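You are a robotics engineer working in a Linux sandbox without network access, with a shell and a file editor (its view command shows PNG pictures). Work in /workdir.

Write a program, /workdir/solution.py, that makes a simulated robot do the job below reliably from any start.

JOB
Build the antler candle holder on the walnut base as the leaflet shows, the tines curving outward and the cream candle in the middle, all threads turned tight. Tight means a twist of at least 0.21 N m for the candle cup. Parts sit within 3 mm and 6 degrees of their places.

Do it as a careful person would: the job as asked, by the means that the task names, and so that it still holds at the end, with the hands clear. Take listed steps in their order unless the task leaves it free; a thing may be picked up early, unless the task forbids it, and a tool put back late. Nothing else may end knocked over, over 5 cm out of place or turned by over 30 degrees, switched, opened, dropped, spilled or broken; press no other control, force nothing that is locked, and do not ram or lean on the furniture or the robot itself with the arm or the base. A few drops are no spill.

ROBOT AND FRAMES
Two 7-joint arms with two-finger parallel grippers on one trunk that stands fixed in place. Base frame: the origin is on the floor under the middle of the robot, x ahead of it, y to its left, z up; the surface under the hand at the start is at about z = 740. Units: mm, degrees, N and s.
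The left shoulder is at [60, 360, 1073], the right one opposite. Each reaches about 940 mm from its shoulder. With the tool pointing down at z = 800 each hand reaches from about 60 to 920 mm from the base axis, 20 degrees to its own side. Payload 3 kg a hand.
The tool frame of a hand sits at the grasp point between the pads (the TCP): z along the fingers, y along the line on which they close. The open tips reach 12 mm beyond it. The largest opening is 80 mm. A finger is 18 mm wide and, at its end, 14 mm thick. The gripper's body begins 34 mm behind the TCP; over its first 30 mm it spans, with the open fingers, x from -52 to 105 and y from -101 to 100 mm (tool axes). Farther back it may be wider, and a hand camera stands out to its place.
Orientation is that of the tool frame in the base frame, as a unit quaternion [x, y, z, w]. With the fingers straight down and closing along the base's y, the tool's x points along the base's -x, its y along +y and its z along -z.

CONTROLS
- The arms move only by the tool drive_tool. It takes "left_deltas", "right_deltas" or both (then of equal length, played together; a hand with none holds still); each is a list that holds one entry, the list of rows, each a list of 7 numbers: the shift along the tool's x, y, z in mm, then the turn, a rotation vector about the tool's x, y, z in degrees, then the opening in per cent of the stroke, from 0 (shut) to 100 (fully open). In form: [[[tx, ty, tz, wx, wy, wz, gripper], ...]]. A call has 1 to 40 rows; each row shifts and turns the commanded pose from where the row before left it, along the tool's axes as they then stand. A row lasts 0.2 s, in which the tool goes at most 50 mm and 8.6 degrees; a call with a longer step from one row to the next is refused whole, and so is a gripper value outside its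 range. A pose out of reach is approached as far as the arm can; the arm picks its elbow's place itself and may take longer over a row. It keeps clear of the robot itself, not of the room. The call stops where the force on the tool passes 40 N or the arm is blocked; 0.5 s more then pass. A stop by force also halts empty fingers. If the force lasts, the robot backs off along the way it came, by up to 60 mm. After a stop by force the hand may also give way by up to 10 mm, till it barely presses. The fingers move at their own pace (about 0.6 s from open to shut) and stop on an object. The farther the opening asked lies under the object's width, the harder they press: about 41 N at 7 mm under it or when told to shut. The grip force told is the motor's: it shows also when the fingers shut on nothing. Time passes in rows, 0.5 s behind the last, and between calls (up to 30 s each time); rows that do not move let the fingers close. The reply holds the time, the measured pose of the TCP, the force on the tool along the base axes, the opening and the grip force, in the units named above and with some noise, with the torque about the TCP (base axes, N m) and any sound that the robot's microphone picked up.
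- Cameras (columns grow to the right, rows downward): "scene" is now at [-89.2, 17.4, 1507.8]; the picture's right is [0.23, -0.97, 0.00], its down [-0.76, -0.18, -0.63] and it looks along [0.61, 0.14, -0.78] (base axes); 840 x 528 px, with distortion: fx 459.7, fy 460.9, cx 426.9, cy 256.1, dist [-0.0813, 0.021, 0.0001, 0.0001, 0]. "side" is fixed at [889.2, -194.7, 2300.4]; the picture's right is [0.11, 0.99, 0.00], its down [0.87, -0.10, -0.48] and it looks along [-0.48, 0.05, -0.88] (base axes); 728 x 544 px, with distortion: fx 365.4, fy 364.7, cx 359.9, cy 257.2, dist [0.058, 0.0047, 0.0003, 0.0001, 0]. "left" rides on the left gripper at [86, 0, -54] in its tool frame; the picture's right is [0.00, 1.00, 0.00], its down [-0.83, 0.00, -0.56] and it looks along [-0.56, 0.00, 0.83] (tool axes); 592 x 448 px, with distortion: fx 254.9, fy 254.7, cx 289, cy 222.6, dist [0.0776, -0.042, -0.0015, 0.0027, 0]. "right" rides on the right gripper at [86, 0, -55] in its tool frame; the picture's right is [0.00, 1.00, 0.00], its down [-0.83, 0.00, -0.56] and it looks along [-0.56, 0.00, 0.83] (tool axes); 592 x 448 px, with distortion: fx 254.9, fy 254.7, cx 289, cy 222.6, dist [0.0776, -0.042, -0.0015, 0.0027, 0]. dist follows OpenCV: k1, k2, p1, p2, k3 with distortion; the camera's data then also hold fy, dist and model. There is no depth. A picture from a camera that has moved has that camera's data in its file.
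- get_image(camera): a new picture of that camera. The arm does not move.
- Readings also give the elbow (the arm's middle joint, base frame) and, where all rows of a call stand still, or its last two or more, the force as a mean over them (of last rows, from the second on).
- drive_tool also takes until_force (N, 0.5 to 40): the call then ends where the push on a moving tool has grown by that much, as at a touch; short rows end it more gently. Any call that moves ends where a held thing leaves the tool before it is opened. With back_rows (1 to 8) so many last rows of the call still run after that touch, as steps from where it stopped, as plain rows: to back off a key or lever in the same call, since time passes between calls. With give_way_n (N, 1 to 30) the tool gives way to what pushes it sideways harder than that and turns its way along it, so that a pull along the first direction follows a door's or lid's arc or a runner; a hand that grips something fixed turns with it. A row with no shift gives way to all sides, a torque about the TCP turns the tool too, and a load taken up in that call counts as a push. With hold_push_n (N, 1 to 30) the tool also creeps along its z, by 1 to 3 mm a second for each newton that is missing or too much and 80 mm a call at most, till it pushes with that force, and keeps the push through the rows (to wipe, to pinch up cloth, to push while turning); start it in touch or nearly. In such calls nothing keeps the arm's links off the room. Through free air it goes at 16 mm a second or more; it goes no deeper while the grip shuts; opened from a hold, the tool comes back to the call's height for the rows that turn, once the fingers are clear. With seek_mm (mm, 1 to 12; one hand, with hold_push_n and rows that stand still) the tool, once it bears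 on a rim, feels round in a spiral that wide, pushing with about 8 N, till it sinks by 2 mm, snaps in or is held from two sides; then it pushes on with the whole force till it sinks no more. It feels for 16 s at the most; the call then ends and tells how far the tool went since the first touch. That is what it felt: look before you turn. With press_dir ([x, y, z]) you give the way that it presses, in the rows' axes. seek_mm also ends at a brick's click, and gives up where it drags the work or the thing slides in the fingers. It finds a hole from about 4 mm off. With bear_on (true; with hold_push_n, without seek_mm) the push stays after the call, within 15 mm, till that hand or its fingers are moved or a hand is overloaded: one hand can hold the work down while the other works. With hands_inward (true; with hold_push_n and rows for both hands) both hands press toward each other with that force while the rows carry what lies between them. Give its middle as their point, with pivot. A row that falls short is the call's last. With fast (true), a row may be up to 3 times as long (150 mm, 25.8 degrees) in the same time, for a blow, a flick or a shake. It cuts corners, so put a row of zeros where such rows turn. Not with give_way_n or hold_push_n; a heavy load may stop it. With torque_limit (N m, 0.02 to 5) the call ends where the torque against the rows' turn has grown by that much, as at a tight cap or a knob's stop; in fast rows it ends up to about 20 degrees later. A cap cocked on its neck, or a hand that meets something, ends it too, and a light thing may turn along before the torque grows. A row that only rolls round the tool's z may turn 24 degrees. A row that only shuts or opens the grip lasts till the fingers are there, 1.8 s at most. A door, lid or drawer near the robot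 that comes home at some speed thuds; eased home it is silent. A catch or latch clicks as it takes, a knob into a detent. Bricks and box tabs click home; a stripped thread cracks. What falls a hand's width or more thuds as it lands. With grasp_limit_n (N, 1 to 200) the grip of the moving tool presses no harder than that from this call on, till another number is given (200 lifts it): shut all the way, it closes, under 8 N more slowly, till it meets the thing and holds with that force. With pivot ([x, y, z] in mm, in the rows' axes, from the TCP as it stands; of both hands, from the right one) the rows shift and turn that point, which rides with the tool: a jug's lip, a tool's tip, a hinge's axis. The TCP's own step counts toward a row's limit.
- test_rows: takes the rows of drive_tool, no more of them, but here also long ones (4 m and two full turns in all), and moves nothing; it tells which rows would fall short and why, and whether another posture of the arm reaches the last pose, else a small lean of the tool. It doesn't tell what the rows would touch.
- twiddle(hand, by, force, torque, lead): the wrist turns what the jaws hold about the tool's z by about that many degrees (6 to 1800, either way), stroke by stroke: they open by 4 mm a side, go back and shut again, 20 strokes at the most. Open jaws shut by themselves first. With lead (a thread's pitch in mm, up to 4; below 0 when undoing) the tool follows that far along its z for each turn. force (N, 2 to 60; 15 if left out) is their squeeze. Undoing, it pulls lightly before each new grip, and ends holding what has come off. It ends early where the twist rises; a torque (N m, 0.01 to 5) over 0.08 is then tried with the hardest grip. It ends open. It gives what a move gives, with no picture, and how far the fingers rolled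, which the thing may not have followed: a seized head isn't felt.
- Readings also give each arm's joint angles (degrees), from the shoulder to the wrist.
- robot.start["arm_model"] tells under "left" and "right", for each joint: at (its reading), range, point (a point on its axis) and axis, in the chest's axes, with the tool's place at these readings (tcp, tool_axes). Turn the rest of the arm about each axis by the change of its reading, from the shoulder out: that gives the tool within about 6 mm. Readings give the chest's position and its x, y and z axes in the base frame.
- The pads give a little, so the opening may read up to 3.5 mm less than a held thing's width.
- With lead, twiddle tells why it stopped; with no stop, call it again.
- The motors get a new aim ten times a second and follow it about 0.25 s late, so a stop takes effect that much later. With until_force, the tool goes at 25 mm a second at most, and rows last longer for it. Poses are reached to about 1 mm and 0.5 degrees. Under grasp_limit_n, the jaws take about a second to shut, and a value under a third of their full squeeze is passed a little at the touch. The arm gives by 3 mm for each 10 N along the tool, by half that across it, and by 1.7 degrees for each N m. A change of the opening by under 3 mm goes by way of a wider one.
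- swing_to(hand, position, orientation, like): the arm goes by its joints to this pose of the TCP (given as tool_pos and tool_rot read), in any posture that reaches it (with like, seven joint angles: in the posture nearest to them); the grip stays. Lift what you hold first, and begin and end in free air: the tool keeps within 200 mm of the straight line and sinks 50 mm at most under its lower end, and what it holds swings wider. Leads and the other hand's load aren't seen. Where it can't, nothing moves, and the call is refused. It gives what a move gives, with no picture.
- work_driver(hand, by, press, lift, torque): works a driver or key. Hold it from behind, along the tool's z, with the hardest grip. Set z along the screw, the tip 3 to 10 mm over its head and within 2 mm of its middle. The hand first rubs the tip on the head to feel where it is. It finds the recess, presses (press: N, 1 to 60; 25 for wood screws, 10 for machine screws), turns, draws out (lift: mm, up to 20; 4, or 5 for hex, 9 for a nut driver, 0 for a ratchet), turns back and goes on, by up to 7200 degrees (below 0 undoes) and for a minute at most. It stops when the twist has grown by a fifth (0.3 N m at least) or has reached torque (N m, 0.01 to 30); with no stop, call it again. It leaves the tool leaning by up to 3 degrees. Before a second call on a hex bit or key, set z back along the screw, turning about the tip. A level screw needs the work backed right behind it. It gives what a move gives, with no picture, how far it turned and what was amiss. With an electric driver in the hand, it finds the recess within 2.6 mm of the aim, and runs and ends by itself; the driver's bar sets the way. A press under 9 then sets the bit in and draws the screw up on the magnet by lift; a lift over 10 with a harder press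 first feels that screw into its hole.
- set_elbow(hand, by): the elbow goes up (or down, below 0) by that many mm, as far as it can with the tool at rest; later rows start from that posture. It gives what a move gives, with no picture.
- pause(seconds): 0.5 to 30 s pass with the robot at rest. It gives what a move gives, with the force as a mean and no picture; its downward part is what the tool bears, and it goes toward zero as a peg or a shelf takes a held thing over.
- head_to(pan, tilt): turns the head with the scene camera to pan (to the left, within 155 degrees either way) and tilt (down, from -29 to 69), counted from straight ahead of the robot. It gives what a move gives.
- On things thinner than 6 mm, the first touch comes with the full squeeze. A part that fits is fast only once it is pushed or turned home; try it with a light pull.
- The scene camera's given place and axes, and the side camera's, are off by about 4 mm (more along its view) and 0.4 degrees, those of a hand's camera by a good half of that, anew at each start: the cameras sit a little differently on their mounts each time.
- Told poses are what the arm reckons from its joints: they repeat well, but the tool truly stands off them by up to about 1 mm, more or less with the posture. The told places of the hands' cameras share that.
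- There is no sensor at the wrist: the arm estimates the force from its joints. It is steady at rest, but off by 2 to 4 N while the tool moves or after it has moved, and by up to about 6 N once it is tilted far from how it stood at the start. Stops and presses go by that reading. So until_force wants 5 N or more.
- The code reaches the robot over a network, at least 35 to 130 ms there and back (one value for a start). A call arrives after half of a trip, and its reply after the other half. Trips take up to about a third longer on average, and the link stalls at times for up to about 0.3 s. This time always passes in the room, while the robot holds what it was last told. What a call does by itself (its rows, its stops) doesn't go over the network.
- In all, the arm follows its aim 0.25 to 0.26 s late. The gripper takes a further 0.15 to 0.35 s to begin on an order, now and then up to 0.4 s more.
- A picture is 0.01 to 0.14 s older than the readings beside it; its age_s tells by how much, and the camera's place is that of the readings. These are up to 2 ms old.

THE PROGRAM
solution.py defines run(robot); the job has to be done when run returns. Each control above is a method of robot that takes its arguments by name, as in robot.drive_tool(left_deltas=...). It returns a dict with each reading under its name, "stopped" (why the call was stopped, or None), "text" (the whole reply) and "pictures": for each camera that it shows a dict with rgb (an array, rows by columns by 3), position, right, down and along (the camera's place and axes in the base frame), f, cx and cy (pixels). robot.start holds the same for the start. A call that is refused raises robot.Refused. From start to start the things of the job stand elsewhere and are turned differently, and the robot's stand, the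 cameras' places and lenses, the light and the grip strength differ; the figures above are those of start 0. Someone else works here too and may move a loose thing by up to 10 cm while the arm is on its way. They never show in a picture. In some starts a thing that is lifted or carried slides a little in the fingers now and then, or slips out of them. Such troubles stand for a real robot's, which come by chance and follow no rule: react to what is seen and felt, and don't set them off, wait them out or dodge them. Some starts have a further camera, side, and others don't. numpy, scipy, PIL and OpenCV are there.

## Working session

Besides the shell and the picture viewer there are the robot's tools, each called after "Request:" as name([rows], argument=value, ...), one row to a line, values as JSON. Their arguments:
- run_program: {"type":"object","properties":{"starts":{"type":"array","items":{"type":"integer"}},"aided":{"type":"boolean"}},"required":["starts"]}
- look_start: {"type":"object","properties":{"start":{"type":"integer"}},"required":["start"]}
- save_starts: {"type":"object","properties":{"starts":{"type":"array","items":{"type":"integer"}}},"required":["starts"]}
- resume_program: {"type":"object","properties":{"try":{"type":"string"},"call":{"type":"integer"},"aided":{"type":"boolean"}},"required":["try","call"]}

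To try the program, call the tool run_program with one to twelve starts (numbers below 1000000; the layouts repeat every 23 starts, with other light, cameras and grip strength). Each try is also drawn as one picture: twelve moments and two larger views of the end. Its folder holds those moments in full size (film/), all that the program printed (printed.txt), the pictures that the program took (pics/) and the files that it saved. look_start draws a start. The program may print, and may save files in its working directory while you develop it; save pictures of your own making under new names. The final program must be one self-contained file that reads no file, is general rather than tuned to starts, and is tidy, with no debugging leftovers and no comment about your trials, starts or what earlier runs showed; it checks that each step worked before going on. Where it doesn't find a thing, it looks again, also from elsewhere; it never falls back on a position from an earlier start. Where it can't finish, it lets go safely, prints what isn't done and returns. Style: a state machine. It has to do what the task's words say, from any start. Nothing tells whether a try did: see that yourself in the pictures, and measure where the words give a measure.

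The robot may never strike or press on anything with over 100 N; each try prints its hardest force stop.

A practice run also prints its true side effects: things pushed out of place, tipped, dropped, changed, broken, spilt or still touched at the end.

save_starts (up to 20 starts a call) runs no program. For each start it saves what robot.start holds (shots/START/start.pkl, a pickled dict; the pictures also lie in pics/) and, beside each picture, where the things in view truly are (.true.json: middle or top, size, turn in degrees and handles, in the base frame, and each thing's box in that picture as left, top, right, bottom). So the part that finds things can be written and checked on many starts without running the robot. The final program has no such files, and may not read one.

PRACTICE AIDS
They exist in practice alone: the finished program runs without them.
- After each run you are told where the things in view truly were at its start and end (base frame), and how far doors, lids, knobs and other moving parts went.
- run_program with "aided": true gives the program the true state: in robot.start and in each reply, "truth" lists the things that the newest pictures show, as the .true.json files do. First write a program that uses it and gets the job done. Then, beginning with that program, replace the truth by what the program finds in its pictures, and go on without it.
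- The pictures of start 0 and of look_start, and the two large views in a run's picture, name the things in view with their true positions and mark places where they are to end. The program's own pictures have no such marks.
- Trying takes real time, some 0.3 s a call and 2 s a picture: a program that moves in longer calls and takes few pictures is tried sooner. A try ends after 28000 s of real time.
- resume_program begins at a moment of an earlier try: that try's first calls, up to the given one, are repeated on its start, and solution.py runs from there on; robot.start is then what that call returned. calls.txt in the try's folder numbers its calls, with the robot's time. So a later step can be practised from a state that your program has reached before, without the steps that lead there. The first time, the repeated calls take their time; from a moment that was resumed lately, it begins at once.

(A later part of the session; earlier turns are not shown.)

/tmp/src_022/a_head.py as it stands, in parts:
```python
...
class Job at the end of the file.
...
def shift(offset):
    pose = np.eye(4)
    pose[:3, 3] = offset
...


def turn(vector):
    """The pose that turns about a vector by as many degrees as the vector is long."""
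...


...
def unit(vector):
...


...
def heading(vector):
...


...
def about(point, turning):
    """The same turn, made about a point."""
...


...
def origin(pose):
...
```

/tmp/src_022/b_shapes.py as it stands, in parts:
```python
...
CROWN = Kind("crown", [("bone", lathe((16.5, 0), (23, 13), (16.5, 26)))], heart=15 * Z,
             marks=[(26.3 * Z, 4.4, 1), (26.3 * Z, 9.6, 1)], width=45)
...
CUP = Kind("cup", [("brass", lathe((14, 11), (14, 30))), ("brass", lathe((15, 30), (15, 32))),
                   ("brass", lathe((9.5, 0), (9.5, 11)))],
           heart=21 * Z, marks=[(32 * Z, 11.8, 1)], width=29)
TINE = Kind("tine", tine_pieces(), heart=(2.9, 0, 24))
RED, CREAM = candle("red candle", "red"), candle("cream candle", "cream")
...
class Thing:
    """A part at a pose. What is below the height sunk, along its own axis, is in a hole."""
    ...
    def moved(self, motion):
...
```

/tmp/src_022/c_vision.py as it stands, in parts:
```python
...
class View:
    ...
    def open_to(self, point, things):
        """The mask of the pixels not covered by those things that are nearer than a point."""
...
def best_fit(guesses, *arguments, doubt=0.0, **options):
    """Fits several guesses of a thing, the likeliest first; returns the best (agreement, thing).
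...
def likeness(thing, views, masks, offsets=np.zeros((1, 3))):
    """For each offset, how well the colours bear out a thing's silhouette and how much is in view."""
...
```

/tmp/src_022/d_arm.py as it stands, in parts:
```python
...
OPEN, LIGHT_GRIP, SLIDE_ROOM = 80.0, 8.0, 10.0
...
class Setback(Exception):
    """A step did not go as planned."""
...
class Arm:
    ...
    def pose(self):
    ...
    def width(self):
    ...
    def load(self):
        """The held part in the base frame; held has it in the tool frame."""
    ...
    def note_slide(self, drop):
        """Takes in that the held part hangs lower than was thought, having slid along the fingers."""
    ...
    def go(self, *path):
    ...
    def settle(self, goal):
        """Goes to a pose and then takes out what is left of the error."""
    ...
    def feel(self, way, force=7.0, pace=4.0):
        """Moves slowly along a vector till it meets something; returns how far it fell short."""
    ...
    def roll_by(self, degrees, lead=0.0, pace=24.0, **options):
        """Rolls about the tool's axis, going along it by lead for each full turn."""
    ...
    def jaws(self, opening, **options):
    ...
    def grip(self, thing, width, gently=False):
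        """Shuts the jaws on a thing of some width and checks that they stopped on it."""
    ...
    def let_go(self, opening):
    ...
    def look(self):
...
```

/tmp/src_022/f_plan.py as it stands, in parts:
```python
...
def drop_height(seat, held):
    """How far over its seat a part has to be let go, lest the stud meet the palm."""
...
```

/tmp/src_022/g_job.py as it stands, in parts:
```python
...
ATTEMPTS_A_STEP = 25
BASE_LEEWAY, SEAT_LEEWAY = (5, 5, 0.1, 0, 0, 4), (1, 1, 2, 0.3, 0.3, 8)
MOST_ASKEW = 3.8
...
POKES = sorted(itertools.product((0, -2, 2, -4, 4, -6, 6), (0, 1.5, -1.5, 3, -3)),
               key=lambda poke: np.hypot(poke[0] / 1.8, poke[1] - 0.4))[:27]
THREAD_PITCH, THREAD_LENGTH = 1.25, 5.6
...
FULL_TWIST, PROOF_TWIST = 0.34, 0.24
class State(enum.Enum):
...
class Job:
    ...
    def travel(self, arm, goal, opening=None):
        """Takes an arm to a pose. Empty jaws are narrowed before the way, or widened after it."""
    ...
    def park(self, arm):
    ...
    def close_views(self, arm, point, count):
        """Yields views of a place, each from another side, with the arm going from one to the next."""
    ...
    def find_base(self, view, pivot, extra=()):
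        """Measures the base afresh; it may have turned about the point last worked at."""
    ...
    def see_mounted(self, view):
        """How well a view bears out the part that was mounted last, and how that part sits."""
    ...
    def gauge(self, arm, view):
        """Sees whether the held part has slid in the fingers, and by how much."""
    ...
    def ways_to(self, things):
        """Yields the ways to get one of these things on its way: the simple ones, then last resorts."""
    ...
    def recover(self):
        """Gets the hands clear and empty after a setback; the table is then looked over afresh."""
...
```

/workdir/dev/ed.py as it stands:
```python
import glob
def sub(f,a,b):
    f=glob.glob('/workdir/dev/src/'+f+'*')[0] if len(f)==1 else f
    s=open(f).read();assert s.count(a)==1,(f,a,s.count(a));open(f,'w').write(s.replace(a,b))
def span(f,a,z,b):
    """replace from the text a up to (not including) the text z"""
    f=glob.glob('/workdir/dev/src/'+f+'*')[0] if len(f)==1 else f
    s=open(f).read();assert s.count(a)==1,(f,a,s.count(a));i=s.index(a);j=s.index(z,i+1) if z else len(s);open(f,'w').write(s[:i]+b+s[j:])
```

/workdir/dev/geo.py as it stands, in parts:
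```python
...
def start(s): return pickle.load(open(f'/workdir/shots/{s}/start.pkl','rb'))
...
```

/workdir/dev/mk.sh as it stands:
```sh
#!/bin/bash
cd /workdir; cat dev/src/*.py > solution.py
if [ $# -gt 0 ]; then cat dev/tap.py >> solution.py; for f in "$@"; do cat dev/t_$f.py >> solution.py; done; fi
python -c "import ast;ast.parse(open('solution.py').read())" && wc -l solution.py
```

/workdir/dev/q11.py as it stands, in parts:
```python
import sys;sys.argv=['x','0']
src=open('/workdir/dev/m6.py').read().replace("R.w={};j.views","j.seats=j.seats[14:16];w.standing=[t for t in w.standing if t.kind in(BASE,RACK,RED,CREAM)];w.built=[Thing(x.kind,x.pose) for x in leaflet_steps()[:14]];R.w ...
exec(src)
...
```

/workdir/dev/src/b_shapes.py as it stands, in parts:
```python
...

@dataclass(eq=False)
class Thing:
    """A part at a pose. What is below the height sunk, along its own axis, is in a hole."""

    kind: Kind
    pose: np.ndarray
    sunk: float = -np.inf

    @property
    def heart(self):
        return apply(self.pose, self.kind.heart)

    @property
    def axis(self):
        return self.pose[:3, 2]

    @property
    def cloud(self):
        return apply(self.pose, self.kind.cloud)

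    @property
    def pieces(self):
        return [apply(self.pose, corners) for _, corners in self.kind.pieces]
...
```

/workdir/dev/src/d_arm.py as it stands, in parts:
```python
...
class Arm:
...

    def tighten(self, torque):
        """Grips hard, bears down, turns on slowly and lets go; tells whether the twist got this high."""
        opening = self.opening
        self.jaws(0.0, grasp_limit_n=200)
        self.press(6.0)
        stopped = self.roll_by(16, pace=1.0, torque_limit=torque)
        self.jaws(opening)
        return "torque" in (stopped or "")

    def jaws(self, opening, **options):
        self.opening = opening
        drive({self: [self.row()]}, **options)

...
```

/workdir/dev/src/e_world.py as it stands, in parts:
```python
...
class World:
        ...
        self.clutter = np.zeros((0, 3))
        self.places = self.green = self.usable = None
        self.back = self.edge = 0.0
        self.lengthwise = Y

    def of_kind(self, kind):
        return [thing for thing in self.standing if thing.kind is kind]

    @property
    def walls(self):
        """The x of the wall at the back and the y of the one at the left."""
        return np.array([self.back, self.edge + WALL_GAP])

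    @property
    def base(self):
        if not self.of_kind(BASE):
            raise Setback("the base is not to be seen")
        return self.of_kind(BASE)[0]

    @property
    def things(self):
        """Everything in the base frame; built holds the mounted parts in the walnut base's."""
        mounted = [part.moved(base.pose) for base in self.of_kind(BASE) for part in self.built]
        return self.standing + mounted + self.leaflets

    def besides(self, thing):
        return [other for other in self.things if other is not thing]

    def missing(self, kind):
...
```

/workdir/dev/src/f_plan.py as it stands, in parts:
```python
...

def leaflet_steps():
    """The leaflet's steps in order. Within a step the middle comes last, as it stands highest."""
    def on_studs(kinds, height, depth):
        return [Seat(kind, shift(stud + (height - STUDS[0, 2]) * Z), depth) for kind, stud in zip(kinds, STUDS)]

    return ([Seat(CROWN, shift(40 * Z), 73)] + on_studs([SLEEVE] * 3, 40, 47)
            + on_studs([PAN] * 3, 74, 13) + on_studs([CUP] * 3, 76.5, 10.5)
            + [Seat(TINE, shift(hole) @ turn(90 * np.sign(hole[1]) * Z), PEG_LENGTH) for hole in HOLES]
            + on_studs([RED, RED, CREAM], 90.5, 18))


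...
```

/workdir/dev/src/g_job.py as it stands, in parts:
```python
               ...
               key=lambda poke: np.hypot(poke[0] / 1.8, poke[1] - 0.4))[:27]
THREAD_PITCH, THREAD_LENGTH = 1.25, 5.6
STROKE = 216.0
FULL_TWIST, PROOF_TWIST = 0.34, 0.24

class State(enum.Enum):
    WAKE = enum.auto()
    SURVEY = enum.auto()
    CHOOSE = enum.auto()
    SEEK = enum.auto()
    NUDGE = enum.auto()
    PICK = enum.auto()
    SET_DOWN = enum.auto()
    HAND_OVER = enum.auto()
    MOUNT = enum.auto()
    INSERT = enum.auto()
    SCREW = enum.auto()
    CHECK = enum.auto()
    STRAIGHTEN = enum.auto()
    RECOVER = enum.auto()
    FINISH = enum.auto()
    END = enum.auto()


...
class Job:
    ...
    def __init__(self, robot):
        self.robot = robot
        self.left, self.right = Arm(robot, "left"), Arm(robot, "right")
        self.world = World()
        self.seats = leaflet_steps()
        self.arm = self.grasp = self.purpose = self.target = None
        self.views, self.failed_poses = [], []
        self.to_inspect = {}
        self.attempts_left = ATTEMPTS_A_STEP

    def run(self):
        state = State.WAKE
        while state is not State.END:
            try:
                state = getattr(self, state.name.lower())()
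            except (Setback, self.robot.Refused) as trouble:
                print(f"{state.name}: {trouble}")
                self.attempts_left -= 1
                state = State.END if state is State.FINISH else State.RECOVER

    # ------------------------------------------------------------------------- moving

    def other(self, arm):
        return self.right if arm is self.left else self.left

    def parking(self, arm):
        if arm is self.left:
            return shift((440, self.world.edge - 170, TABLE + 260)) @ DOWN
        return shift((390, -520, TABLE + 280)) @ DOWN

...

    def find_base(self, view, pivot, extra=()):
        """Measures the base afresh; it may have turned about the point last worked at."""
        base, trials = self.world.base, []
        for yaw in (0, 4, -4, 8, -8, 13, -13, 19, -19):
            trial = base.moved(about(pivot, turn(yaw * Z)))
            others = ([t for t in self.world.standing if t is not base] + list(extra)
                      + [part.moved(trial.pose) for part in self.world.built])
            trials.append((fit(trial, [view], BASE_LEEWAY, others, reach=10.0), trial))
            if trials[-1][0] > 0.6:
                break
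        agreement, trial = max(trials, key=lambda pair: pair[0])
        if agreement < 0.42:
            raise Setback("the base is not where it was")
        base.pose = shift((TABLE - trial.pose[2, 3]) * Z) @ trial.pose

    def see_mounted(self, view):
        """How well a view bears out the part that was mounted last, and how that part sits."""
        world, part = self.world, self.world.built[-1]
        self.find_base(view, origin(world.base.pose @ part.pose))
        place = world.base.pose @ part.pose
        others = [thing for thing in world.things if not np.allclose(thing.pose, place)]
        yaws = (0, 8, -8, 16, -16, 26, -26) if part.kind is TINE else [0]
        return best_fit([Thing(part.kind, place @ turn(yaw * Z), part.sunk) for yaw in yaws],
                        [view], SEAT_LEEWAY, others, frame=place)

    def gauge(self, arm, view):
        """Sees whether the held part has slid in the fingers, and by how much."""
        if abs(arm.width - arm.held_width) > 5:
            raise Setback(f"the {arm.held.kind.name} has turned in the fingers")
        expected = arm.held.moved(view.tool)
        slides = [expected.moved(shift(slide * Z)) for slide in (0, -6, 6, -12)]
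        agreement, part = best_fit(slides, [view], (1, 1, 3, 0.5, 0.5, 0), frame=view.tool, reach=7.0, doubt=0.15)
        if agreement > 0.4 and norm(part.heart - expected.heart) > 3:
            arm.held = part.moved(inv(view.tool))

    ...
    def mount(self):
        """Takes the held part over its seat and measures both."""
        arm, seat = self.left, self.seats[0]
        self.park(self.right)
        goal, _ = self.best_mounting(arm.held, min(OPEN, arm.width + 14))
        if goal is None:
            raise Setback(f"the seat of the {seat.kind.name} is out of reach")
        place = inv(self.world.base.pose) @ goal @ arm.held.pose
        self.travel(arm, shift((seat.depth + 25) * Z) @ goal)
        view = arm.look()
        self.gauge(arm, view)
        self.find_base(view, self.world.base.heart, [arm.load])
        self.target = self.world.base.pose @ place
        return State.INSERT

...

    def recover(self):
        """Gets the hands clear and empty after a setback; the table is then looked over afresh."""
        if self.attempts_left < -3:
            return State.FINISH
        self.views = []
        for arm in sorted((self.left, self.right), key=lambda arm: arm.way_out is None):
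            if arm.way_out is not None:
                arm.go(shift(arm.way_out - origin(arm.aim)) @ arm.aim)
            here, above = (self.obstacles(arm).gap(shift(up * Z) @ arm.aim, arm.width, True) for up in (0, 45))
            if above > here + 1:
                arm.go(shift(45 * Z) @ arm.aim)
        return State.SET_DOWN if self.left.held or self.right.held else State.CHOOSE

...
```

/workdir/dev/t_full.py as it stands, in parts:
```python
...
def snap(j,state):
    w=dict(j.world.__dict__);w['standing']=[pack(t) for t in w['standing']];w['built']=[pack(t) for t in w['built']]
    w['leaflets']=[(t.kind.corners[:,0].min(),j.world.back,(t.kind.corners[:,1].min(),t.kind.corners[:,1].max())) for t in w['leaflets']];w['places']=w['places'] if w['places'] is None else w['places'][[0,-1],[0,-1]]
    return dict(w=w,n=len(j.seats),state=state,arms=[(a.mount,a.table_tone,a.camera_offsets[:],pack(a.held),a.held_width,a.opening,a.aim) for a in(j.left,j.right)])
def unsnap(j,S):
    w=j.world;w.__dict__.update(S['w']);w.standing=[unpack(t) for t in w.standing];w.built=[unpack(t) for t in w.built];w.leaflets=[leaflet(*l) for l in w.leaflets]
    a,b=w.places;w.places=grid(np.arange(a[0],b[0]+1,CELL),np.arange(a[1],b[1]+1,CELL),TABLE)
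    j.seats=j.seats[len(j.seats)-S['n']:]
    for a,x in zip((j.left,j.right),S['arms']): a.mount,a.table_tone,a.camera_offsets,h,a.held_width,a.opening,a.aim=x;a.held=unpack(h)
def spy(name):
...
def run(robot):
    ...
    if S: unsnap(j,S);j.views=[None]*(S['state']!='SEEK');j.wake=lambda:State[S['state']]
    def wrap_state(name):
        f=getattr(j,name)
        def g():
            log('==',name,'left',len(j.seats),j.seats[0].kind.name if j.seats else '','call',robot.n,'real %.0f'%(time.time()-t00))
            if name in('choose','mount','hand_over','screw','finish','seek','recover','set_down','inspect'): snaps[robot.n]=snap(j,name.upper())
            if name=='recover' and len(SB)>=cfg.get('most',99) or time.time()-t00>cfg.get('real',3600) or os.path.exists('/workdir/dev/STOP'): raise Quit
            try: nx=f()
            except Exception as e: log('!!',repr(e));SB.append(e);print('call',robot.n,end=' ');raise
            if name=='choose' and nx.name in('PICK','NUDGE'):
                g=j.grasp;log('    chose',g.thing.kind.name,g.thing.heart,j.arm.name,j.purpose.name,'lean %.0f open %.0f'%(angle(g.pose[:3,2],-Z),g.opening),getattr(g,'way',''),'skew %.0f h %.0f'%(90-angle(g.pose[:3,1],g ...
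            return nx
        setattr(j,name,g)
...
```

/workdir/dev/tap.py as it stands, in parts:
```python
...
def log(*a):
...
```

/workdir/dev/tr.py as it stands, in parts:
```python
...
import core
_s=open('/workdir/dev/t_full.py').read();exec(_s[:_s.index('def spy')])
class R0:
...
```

```bash
cd /workdir/dev; cat > /tmp/e1.py <<'E'
import sys;sys.path.insert(0,'/workdir/dev')
from ed import *
sub('f','''def leaflet_steps():''','''@dataclass
class Mounting:
    """A part that is being put in its seat.

    place is its pose in the walnut base's frame, hold the tool's pose in the part's, and width what
    the jaws read on it. doubts counts the returns to the seat since it was last felt there.
    """

    place: np.ndarray
    hold: np.ndarray
    width: float
    askew: float = 0.0
    turned: float = 0.0
    doubts: int = 0
    felt_again: bool = False

    @property
    def opening(self):
        return min(OPEN, self.width + 14)


def leaflet_steps():''')
sub('g','''THREAD_PITCH, THREAD_LENGTH = 1.25, 5.6
STROKE = 216.0
''','''THREAD_PITCH, THREAD_LENGTH, THREAD_TURN = 1.25, 5.6, 1480.0
LONG_STROKE, SHORT_STROKE = 213.0, 60.0
''')
sub('g','''    SCREW = enum.auto()
    CHECK = enum.auto()
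    STRAIGHTEN = enum.auto()
''','''    PRESS = enum.auto()
    SCREW = enum.auto()
    CHECK = enum.auto()
    REGRIP = enum.auto()
''')
sub('g','self.purpose = self.target = None','self.purpose = self.mounting = None')
sub('g','''    # ------------------------------------------------------------------------- moving
''','''    @property
    def target(self):
        """Where the part that is being mounted is to end."""
        return self.world.base.pose @ self.mounting.place

    @property
    def entered(self):
        """How far the held part has gone into its seat."""
        return self.seats[0].depth - (self.left.load.pose - self.target)[2, 3]

    # ------------------------------------------------------------------------- moving
''')
span('g','    def see_mounted(','    def gauge(','''    def see_mounted(self, part, view):
        """How well a view bears out that a part is in its seat, and how it sits there."""
        world = self.world
        self.find_base(view, origin(self.target), [part])
        place = world.base.pose @ part.pose
        yaws = (0, 8, -8, 16, -16, 26, -26) if part.kind is TINE else [0]
        agreement, seen = best_fit([Thing(part.kind, place @ turn(yaw * Z), part.sunk) for yaw in yaws],
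                                   [view], SEAT_LEEWAY, world.things, frame=place)
        score, _ = likeness(seen, [view], [view.open_to(seen.heart, world.things)])
        return (agreement + score[0]) / 2, seen

''')
span('g','    def find_base(','            trials.append(','''    def find_base(self, view, pivot, added=()):
        """Measures the base afresh, perhaps with a part added; it may have turned about a pivot."""
        world, trials = self.world, []
        base, held = world.base, [self.left.load] if self.left.held else []
        for yaw in (0, 4, -4, 8, -8, 13, -13, 19, -19):
            trial = base.moved(about(pivot, turn(yaw * Z)))
            others = ([thing for thing in world.standing if thing is not base] + held
                      + [part.moved(trial.pose) for part in (*world.built, *added)])
''')
sub('g','if agreement < 0.42:\n            raise Setback("the base is not where','if agreement < 0.38:\n            raise Setback("the base is not where')
sub('g','''        self.attempts_left -= 1
        for ways, most in self.ways_to(self.world.of_kind(self.seats[0].kind)):''','''        self.attempts_left -= 1
        kind = self.seats[0].kind
        if self.mounting and self.mounting.doubts < 2 and self.world.missing(kind):
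            return State.REGRIP
        self.mounting = None
        for ways, most in self.ways_to(self.world.of_kind(kind)):''')
span('g','        place = inv(self.world.base.pose) @ goal @ arm.held.pose','    def recover(','''        mounting = Mounting(inv(self.world.base.pose) @ goal @ arm.held.pose, inv(arm.held.pose), arm.width)
        self.travel(arm, shift((seat.depth + 25) * Z) @ goal)
        view = arm.look()
        self.gauge(arm, view)
        self.find_base(view, self.world.base.heart)
        self.mounting = mounting
        return State.INSERT

    def insert(self):
        """Feels the held part into its seat, trying round about if it lands on the rim."""
        arm, seat, target = self.left, self.seats[0], self.target
        stop = THREAD_LENGTH if seat.kind is CUP else drop_height(seat, arm.held)
        force, pace = (6.0, 1.5) if seat.kind is TINE else (8.0, 3.0)
        axes = unit(arm.pose[:2, :2].T) * np.copysign(1, arm.pose[:3, 1] @ target[:3, 1])
        if arm.feel(origin(target - arm.load.pose) + (seat.depth + 6) * Z) > 2:
            arm.note_slide(-self.entered)
        for poke in POKES:
            arm.settle(shift((*poke @ axes, seat.depth + 5)) @ target @ inv(arm.held.pose))
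            arm.feel((stop - seat.depth - 8) * Z, force, pace)
            if self.entered > np.clip(0.6 * (seat.depth - stop), 3, 10):
                return State.SCREW if seat.kind is CUP else State.PRESS
            arm.note_slide(max(0, -self.entered - 1.5))
            arm.go(shift((max(0, self.entered) + 4) * Z) @ arm.aim)
        raise Setback(f"the {seat.kind.name} does not find its seat")

    def press(self):
        """Pushes the part home and lets go. The crown slides down the rest of its stud by itself."""
        arm, seat = self.left, self.seats[0]
        if seat.kind is not CROWN:
            arm.feel((self.entered - seat.depth - 8) * Z, force=18.0, pace=3.0)
            if not -min(8, 0.45 * seat.depth) < self.entered - seat.depth < 6:
                raise Setback(f"the {seat.kind.name} does not go home")
        arm.let_go(self.mounting.opening)
        return State.CHECK

    def screw(self):
        """Runs the cup down with a light grip, which slips at the bottom, and then tightens it."""
        arm, cup = self.left, self.mounting
        arm.let_go(cup.width + 11)
        while cup.turned < 1.6 * THREAD_TURN:
            thread_left = THREAD_LENGTH * max(0, 1 - cup.turned / THREAD_TURN)
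            stroke = LONG_STROKE if thread_left else SHORT_STROKE
            arm.roll_by(arm.roll_range.mean() - stroke / 2 - arm.roll)
            rise = (self.target @ cup.hold - arm.pose)[2, 3] + thread_left
            if abs(rise) > 2:
                arm.go(shift(rise * Z) @ arm.aim)
            arm.spin(cup.width, stroke, THREAD_PITCH)
            cup.turned += stroke
            if cup.turned >= THREAD_TURN:
                arm.roll_by(-stroke / 2)
                felt = functools.partial(arm.tighten, cup.width)
                if felt(PROOF_TWIST) and (felt(FULL_TWIST) or felt(PROOF_TWIST)):
                    return State.CHECK
        raise Setback("the cup does not come tight")

    def check(self):
        """Backs off and sees that the part is in its seat."""
        arm, seat, mounting = self.left, self.seats[0], self.mounting
        part = Thing(seat.kind, seat.pose, seat.depth if seat.kind in (RED, CREAM) else 0.0)
        arm.go(arm.aim @ shift(-45 * Z))
        confidence, seen = self.see_mounted(part, arm.look())
        if confidence < 0.45:
            for view in self.close_views(arm, seen.heart, 1):
                confidence, seen = max((confidence, seen), self.see_mounted(part, view), key=lambda pair: pair[0])
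        if confidence < 0.32 and not mounting.felt_again:
            raise Setback(f"the {seat.kind.name} is not in its seat")
        if seat.kind is TINE and self.attempts_left > 0:
            mounting.askew = heading((inv(self.target) @ seen.pose)[:3, 0])
            if abs(mounting.askew) > MOST_ASKEW:
                return State.REGRIP
        self.world.built.append(part)
        self.seats.pop(0)
        self.mounting, self.attempts_left = None, ATTEMPTS_A_STEP
        return State.CHOOSE

    def regrip(self):
        """Takes hold again of a part that may be in its seat, and turns it as the leaflet shows."""
        arm, kind, mounting = self.left, self.seats[0].kind, self.mounting
        self.attempts_left -= 3
        mounting.doubts += 1
        askew = turn(mounting.askew * Z)
        self.park(self.right)
        self.travel(arm, self.target @ askew @ mounting.hold @ shift(-70 * Z), mounting.opening)
        if kind is CROWN:
            return State.CHECK
        self.find_base(arm.look(), self.world.base.heart, [Thing(kind, mounting.place)])
        goal = self.target @ askew @ mounting.hold
        arm.settle(goal @ shift(-45 * Z))
        if arm.feel(origin(goal - arm.pose)) > 4:
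            raise Setback("the fingers met something at the seat")
        arm.grip(Thing(kind, self.target @ askew), mounting.width)
        mounting.askew, mounting.doubts, mounting.felt_again = 0.0, 0, True
        if kind is CUP:
            return State.SCREW
        arm.go(self.target @ mounting.hold)
        return State.PRESS

''')
span('d','    def tighten(','    def jaws(','''    def expect_width(self, width, opening):
        """Checks that the jaws are on a thing of this width. If they only pinch its edge, they let go."""
        if abs(self.width - width) > 4:
            if self.width > 2.5:
                self.jaws(opening)
            raise Setback("what is to be turned is not between the jaws")

    def spin(self, width, degrees, lead):
        """Grips a nut lightly, runs it along its thread and lets go."""
        opening = self.opening
        self.jaws(0.0, grasp_limit_n=LIGHT_GRIP)
        self.expect_width(width, opening)
        self.roll_by(degrees, lead)
        self.expect_width(width, opening)
        self.jaws(opening)

    def tighten(self, width, torque):
        """Grips a nut hard, bears down, turns slowly and lets go; tells whether the twist got this high."""
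        opening = self.opening
        self.jaws(0.0, grasp_limit_n=200)
        self.expect_width(width, opening)
        self.press(6.0)
        stopped = self.roll_by(16, pace=1.0, torque_limit=torque)
        self.jaws(opening)
        return "torque" in (stopped or "")

''')
E
python /tmp/e1.py; grep -n "held_width\|self.target\b" src/*.py | cut -c1-150; cat m6.py | head -60
```

```text
src/d_arm.py:125:        self.held_width = 0.0
src/d_arm.py:352:        self.held, self.held_width = Thing(thing.kind, inv(self.pose) @ thing.pose), width
src/g_job.py:70:        return self.seats[0].depth - (self.left.load.pose - self.target)[2, 3]
src/g_job.py:202:        self.find_base(view, origin(self.target), [part])
src/g_job.py:212:        if abs(arm.width - arm.held_width) > 5:
src/g_job.py:489:        arm, seat, target = self.left, self.seats[0], self.target
src/g_job.py:522:            rise = (self.target @ cup.hold - arm.pose)[2, 3] + thread_left
src/g_job.py:546:            mounting.askew = heading((inv(self.target) @ seen.pose)[:3, 0])
src/g_job.py:561:        self.travel(arm, self.target @ askew @ mounting.hold @ shift(-70 * Z), mounting.opening)
src/g_job.py:565:        goal = self.target @ askew @ mounting.hold
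src/g_job.py:569:        arm.grip(Thing(kind, self.target @ askew), mounting.width)
src/g_job.py:573:        arm.go(self.target @ mounting.hold)
# dry planning of a whole job on the saved worlds, with a robot that only keeps its poses
from m4 import *
import core
class Dry:
    class Refused(Exception):pass
    def __init__(s,st): s.start=st;s.r=dict(st,stopped=None);s.t=0
    def drive_tool(s,**k):
        s.r=dict(s.r);n=0
        for h in('left','right'):
            if h+'_deltas' in k:
                P=shift(s.r[h+'_tool_pos']);P[:3,:3]=Rotation.from_quat(s.r[h+'_tool_rot']).as_matrix();n=len(k[h+'_deltas'][0])
                for r in k[h+'_deltas'][0]:
                    assert norm(r[:3])<=50 and (norm(r[3:6])<=8.6 or norm(r[3:5])<1e-6),r
                    P=P@shift(r[:3])@turn(r[3:6])
                s.r[h+'_tool_pos']=origin(P);s.r[h+'_tool_rot']=Rotation.from_matrix(P[:3,:3]).as_quat();s.r[h+'_gripper_width']=r[6]*.8 or s.w[h]
        for h in('left','right'):
            if h+'_deltas' in k and n>1:
                a=getattr(j,h);a.reading=s.r;q=a.joints_for(a.pose,0,True);s.r[h+'_joint angles']=q
                if h=='left':s.ey=max(getattr(s,'ey',0),a.forward(q)[1][1]-j.world.edge+546)
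        if k.get('until_force')==18: s.r['left_tool_pos']=s.r['left_tool_pos']+8*Z;s.t+=1;return dict(s.r,stopped='x')
        s.t+=n*.2+.6;return s.r
    def swing_to(s,hand,position,orientation,like):
        s.t+=.7+abs(np.subtract(like,s.r[hand+'_joint angles'])).max()/40
        s.r=dict(s.r,**{hand+'_tool_pos':position,hand+'_tool_rot':orientation,hand+'_joint angles':like});return s.r
class FakeView:
    open=None;pose=np.eye(4)
    def open_past(s,p):pass
core.locate=lambda *a,**k:1;core.fit=lambda *a,**k:1
Arm.look=lambda s:FakeView();Job.gauge=Job.find_base=lambda *a:1
def scr(s): s.left.let_go(40);return State.CHECK
Job.screw=scr
_bp=Job.best_place
def bp(s,a): g=_bp(s,a);s.lastp=g and g.thing;return g
Job.best_place=bp
def lf(s,k,p,a):
    t=s.lastp if s.purpose is not State.NUDGE else None
    if t is None:
        g=s.grasp;t=g.thing;d=unit(g.way);P=apply(g.pose,hand_corners(g.opening)[:48]);toe=P[P[:,2]<P[:,2].min()+5.5].mean(0);h=min((h for h in handles(t) if h[1]@d>.999),key=lambda h:norm((h[0]-toe)[:2]))
        t=list(pushed(t,h[0],d,s.world.room(t)))[:int(norm(g.way)/10)][-1][1]
    s.world.standing.append(t);return True
Job.see_mounted=lambda s,v:(1,s.world.built[-1].moved(s.world.base.pose))
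Job.look_for=lf
for s in map(int,sys.argv[1:]):
    R=Dry(start(s));j=Job(R);j.world=w=loadw(s);R.w={};j.views=[1];o=[];t0=time.time();st=State.CHOOSE;T={}
    while st is not State.END:
        try:
            t1=time.time();nx=getattr(j,st.name.lower())();T[st.name[:4]]=T.get(st.name[:4],0)+time.time()-t1
            if nx in(State.PICK,State.NUDGE):
                g=j.grasp;R.w={'left':12,j.arm.name:getattr(g,'width',0)};lean=angle(g.pose[:3,2],-Z);gp=j.alone(j.arm,g.thing).gap(g.pose,g.opening)
                if j.purpose in(State.SET_DOWN,State.NUDGE):o.append('%s%s:%s%s%s%s'%('NUDGE'*(nx is State.NUDGE)+'CLEAR'*(g.thing.kind is not j.seats[0].kind),g.thing.kind.name[:3],j.arm.name[0],'%.0f'%lean if lean>2 else '','o%.0f'%(g.opening-g.width) if getattr(g,'play',0)==7 else '','g%.0f'%gp if gp<6 else ''))
                if len(o)>14: break
            if nx is State.SEEK: o.append('NO %s %s'%(j.seats[0].kind.name,[t.heart[:2].round().tolist() for t in w.of_kind(j.seats[0].kind)]));j.seats.pop(0);nx=State.CHOOSE
            st=nx;j.views=[1]
        except Setback as e: o.append('FAIL %s %s %s'%(st.name,j.seats[0].kind.name,e));break
    print(s,'ey %.0f sim %.0f cpu %.0f'%(R.ey,R.t,time.time()-t0),{k:round(v) for k,v in T.items() if v>8},*o,flush=True)
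```

```bash
cd /workdir; grep -h "^real" runs/022_*/printed.txt | tr '\n' ' '; echo; grep -h "^real" runs/018_*/printed.txt | tr '\n' ' '; echo;  grep -H "^real" runs/019_*/printed.txt runs/015*/printed.txt runs/013*/printed.txt; for d in runs/022_*; do echo $(stat -c %y $d/log.txt | cut -c12-19) $(stat -c %y $d/printed.txt | cut -c12-19); done | tr '\n' ';'
```

```text
real 2499 real 2223 real 5495 real 2529 real 2146 real 2154 real 2248 real 2061 real 2062 real 2244 real 2160 real 2857 
real 3232 real 2574 real 2434 real 1485 real 3011 real 1847 real 2858 real 3058 
runs/013_start10/printed.txt:real 791
runs/013_start3/printed.txt:real 811
01:07:33 01:07:33;01:04:03 01:04:03;01:57:57 01:57:57;01:09:02 01:09:02;01:01:39 01:01:39;01:01:47 01:01:47;01:04:22 01:04:22;01:01:18 01:01:18;01:00:47 01:00:47;01:03:43 01:03:43;01:02:25 01:02:25;01:13:31 01:13:31;
```

```bash
cd /workdir/dev; cat > /tmp/e2.py <<'E'
import sys;sys.path.insert(0,'/workdir/dev')
from ed import *
T='/workdir/dev/t_full.py'
sub(T,"    def wrap_state(name):","""    if cfg.get('force') and int(abs(robot.start['right_tool_pos'][1])*10+.5)%cfg['force']==0:
        print('FORCED');done=set();ck,mt,sp=j.check,j.mount,j.left.spin
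        def once(k):
            r=k not in done;done.add(k);return r
        def check():
            i=17-len(j.seats)
            if i in(10,12): j.mounting.place=j.seats[0].pose
            if i in(0,2,4,7,13,14) and once(i):
                j.left.go(j.left.aim@shift(-45*Z));raise Setback('forced')
            return ck()
        def mount():
            r=mt();i=17-len(j.seats)
            if i in(10,12): j.mounting.place=j.mounting.place@turn((9 if i==10 else -9)*Z)
            return r
        def spin(*a):
            if 17-len(j.seats)==9 and j.mounting.turned>600 and once('s'): raise Setback('forced')
            return sp(*a)
        j.check,j.mount,j.left.spin=check,mount,spin
    def wrap_state(name):""")
sub(T,"return dict(w=w,n=len(j.seats),","return dict(m=j.mounting and dict(j.mounting.__dict__),w=w,n=len(j.seats),")
sub(T,"    j.seats=j.seats[len(j.seats)-S['n']:]\n","    j.seats=j.seats[len(j.seats)-S['n']:];j.mounting=S.get('m') and Mounting(**S['m'])\n")
sub(T,"'set_down','inspect')","'set_down','regrip')")
sub(T,"SB=[]\n","""_sm=Job.see_mounted
def see_mounted(s,*a):
    r=_sm(s,*a);log('    seat confidence %.2f'%r[0],a[0].kind.name);return r
Job.see_mounted=see_mounted
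SB=[]
""")
sub('/workdir/dev/m6.py',"Job.see_mounted=lambda s,v:(1,s.world.built[-1].moved(s.world.base.pose))","Job.see_mounted=lambda s,p,v:(1,p.moved(s.world.base.pose))")
E
python /tmp/e2.py; echo '{"most":16,"real":5000,"force":3}' > cfg.json; ./mk.sh full; timeout 500 python m6.py 0 5
```

```text
2328 solution.py
All done.
0 ey 394 sim 724 cpu 47 {'CHOO': 14, 'PICK': 10, 'SET_': 9} cro:r sle:r11o9 tin:l tin:l26o22 tin:l10o8 red:l42
All done.
5 ey 405 sim 714 cpu 94 {'CHOO': 65} sle:r cup:r15 tin:l25o23 tin:l7o19 NUDGEtin:l22g6 NUDGEtin:l27 tin:l24o25 tin:l15o21
```

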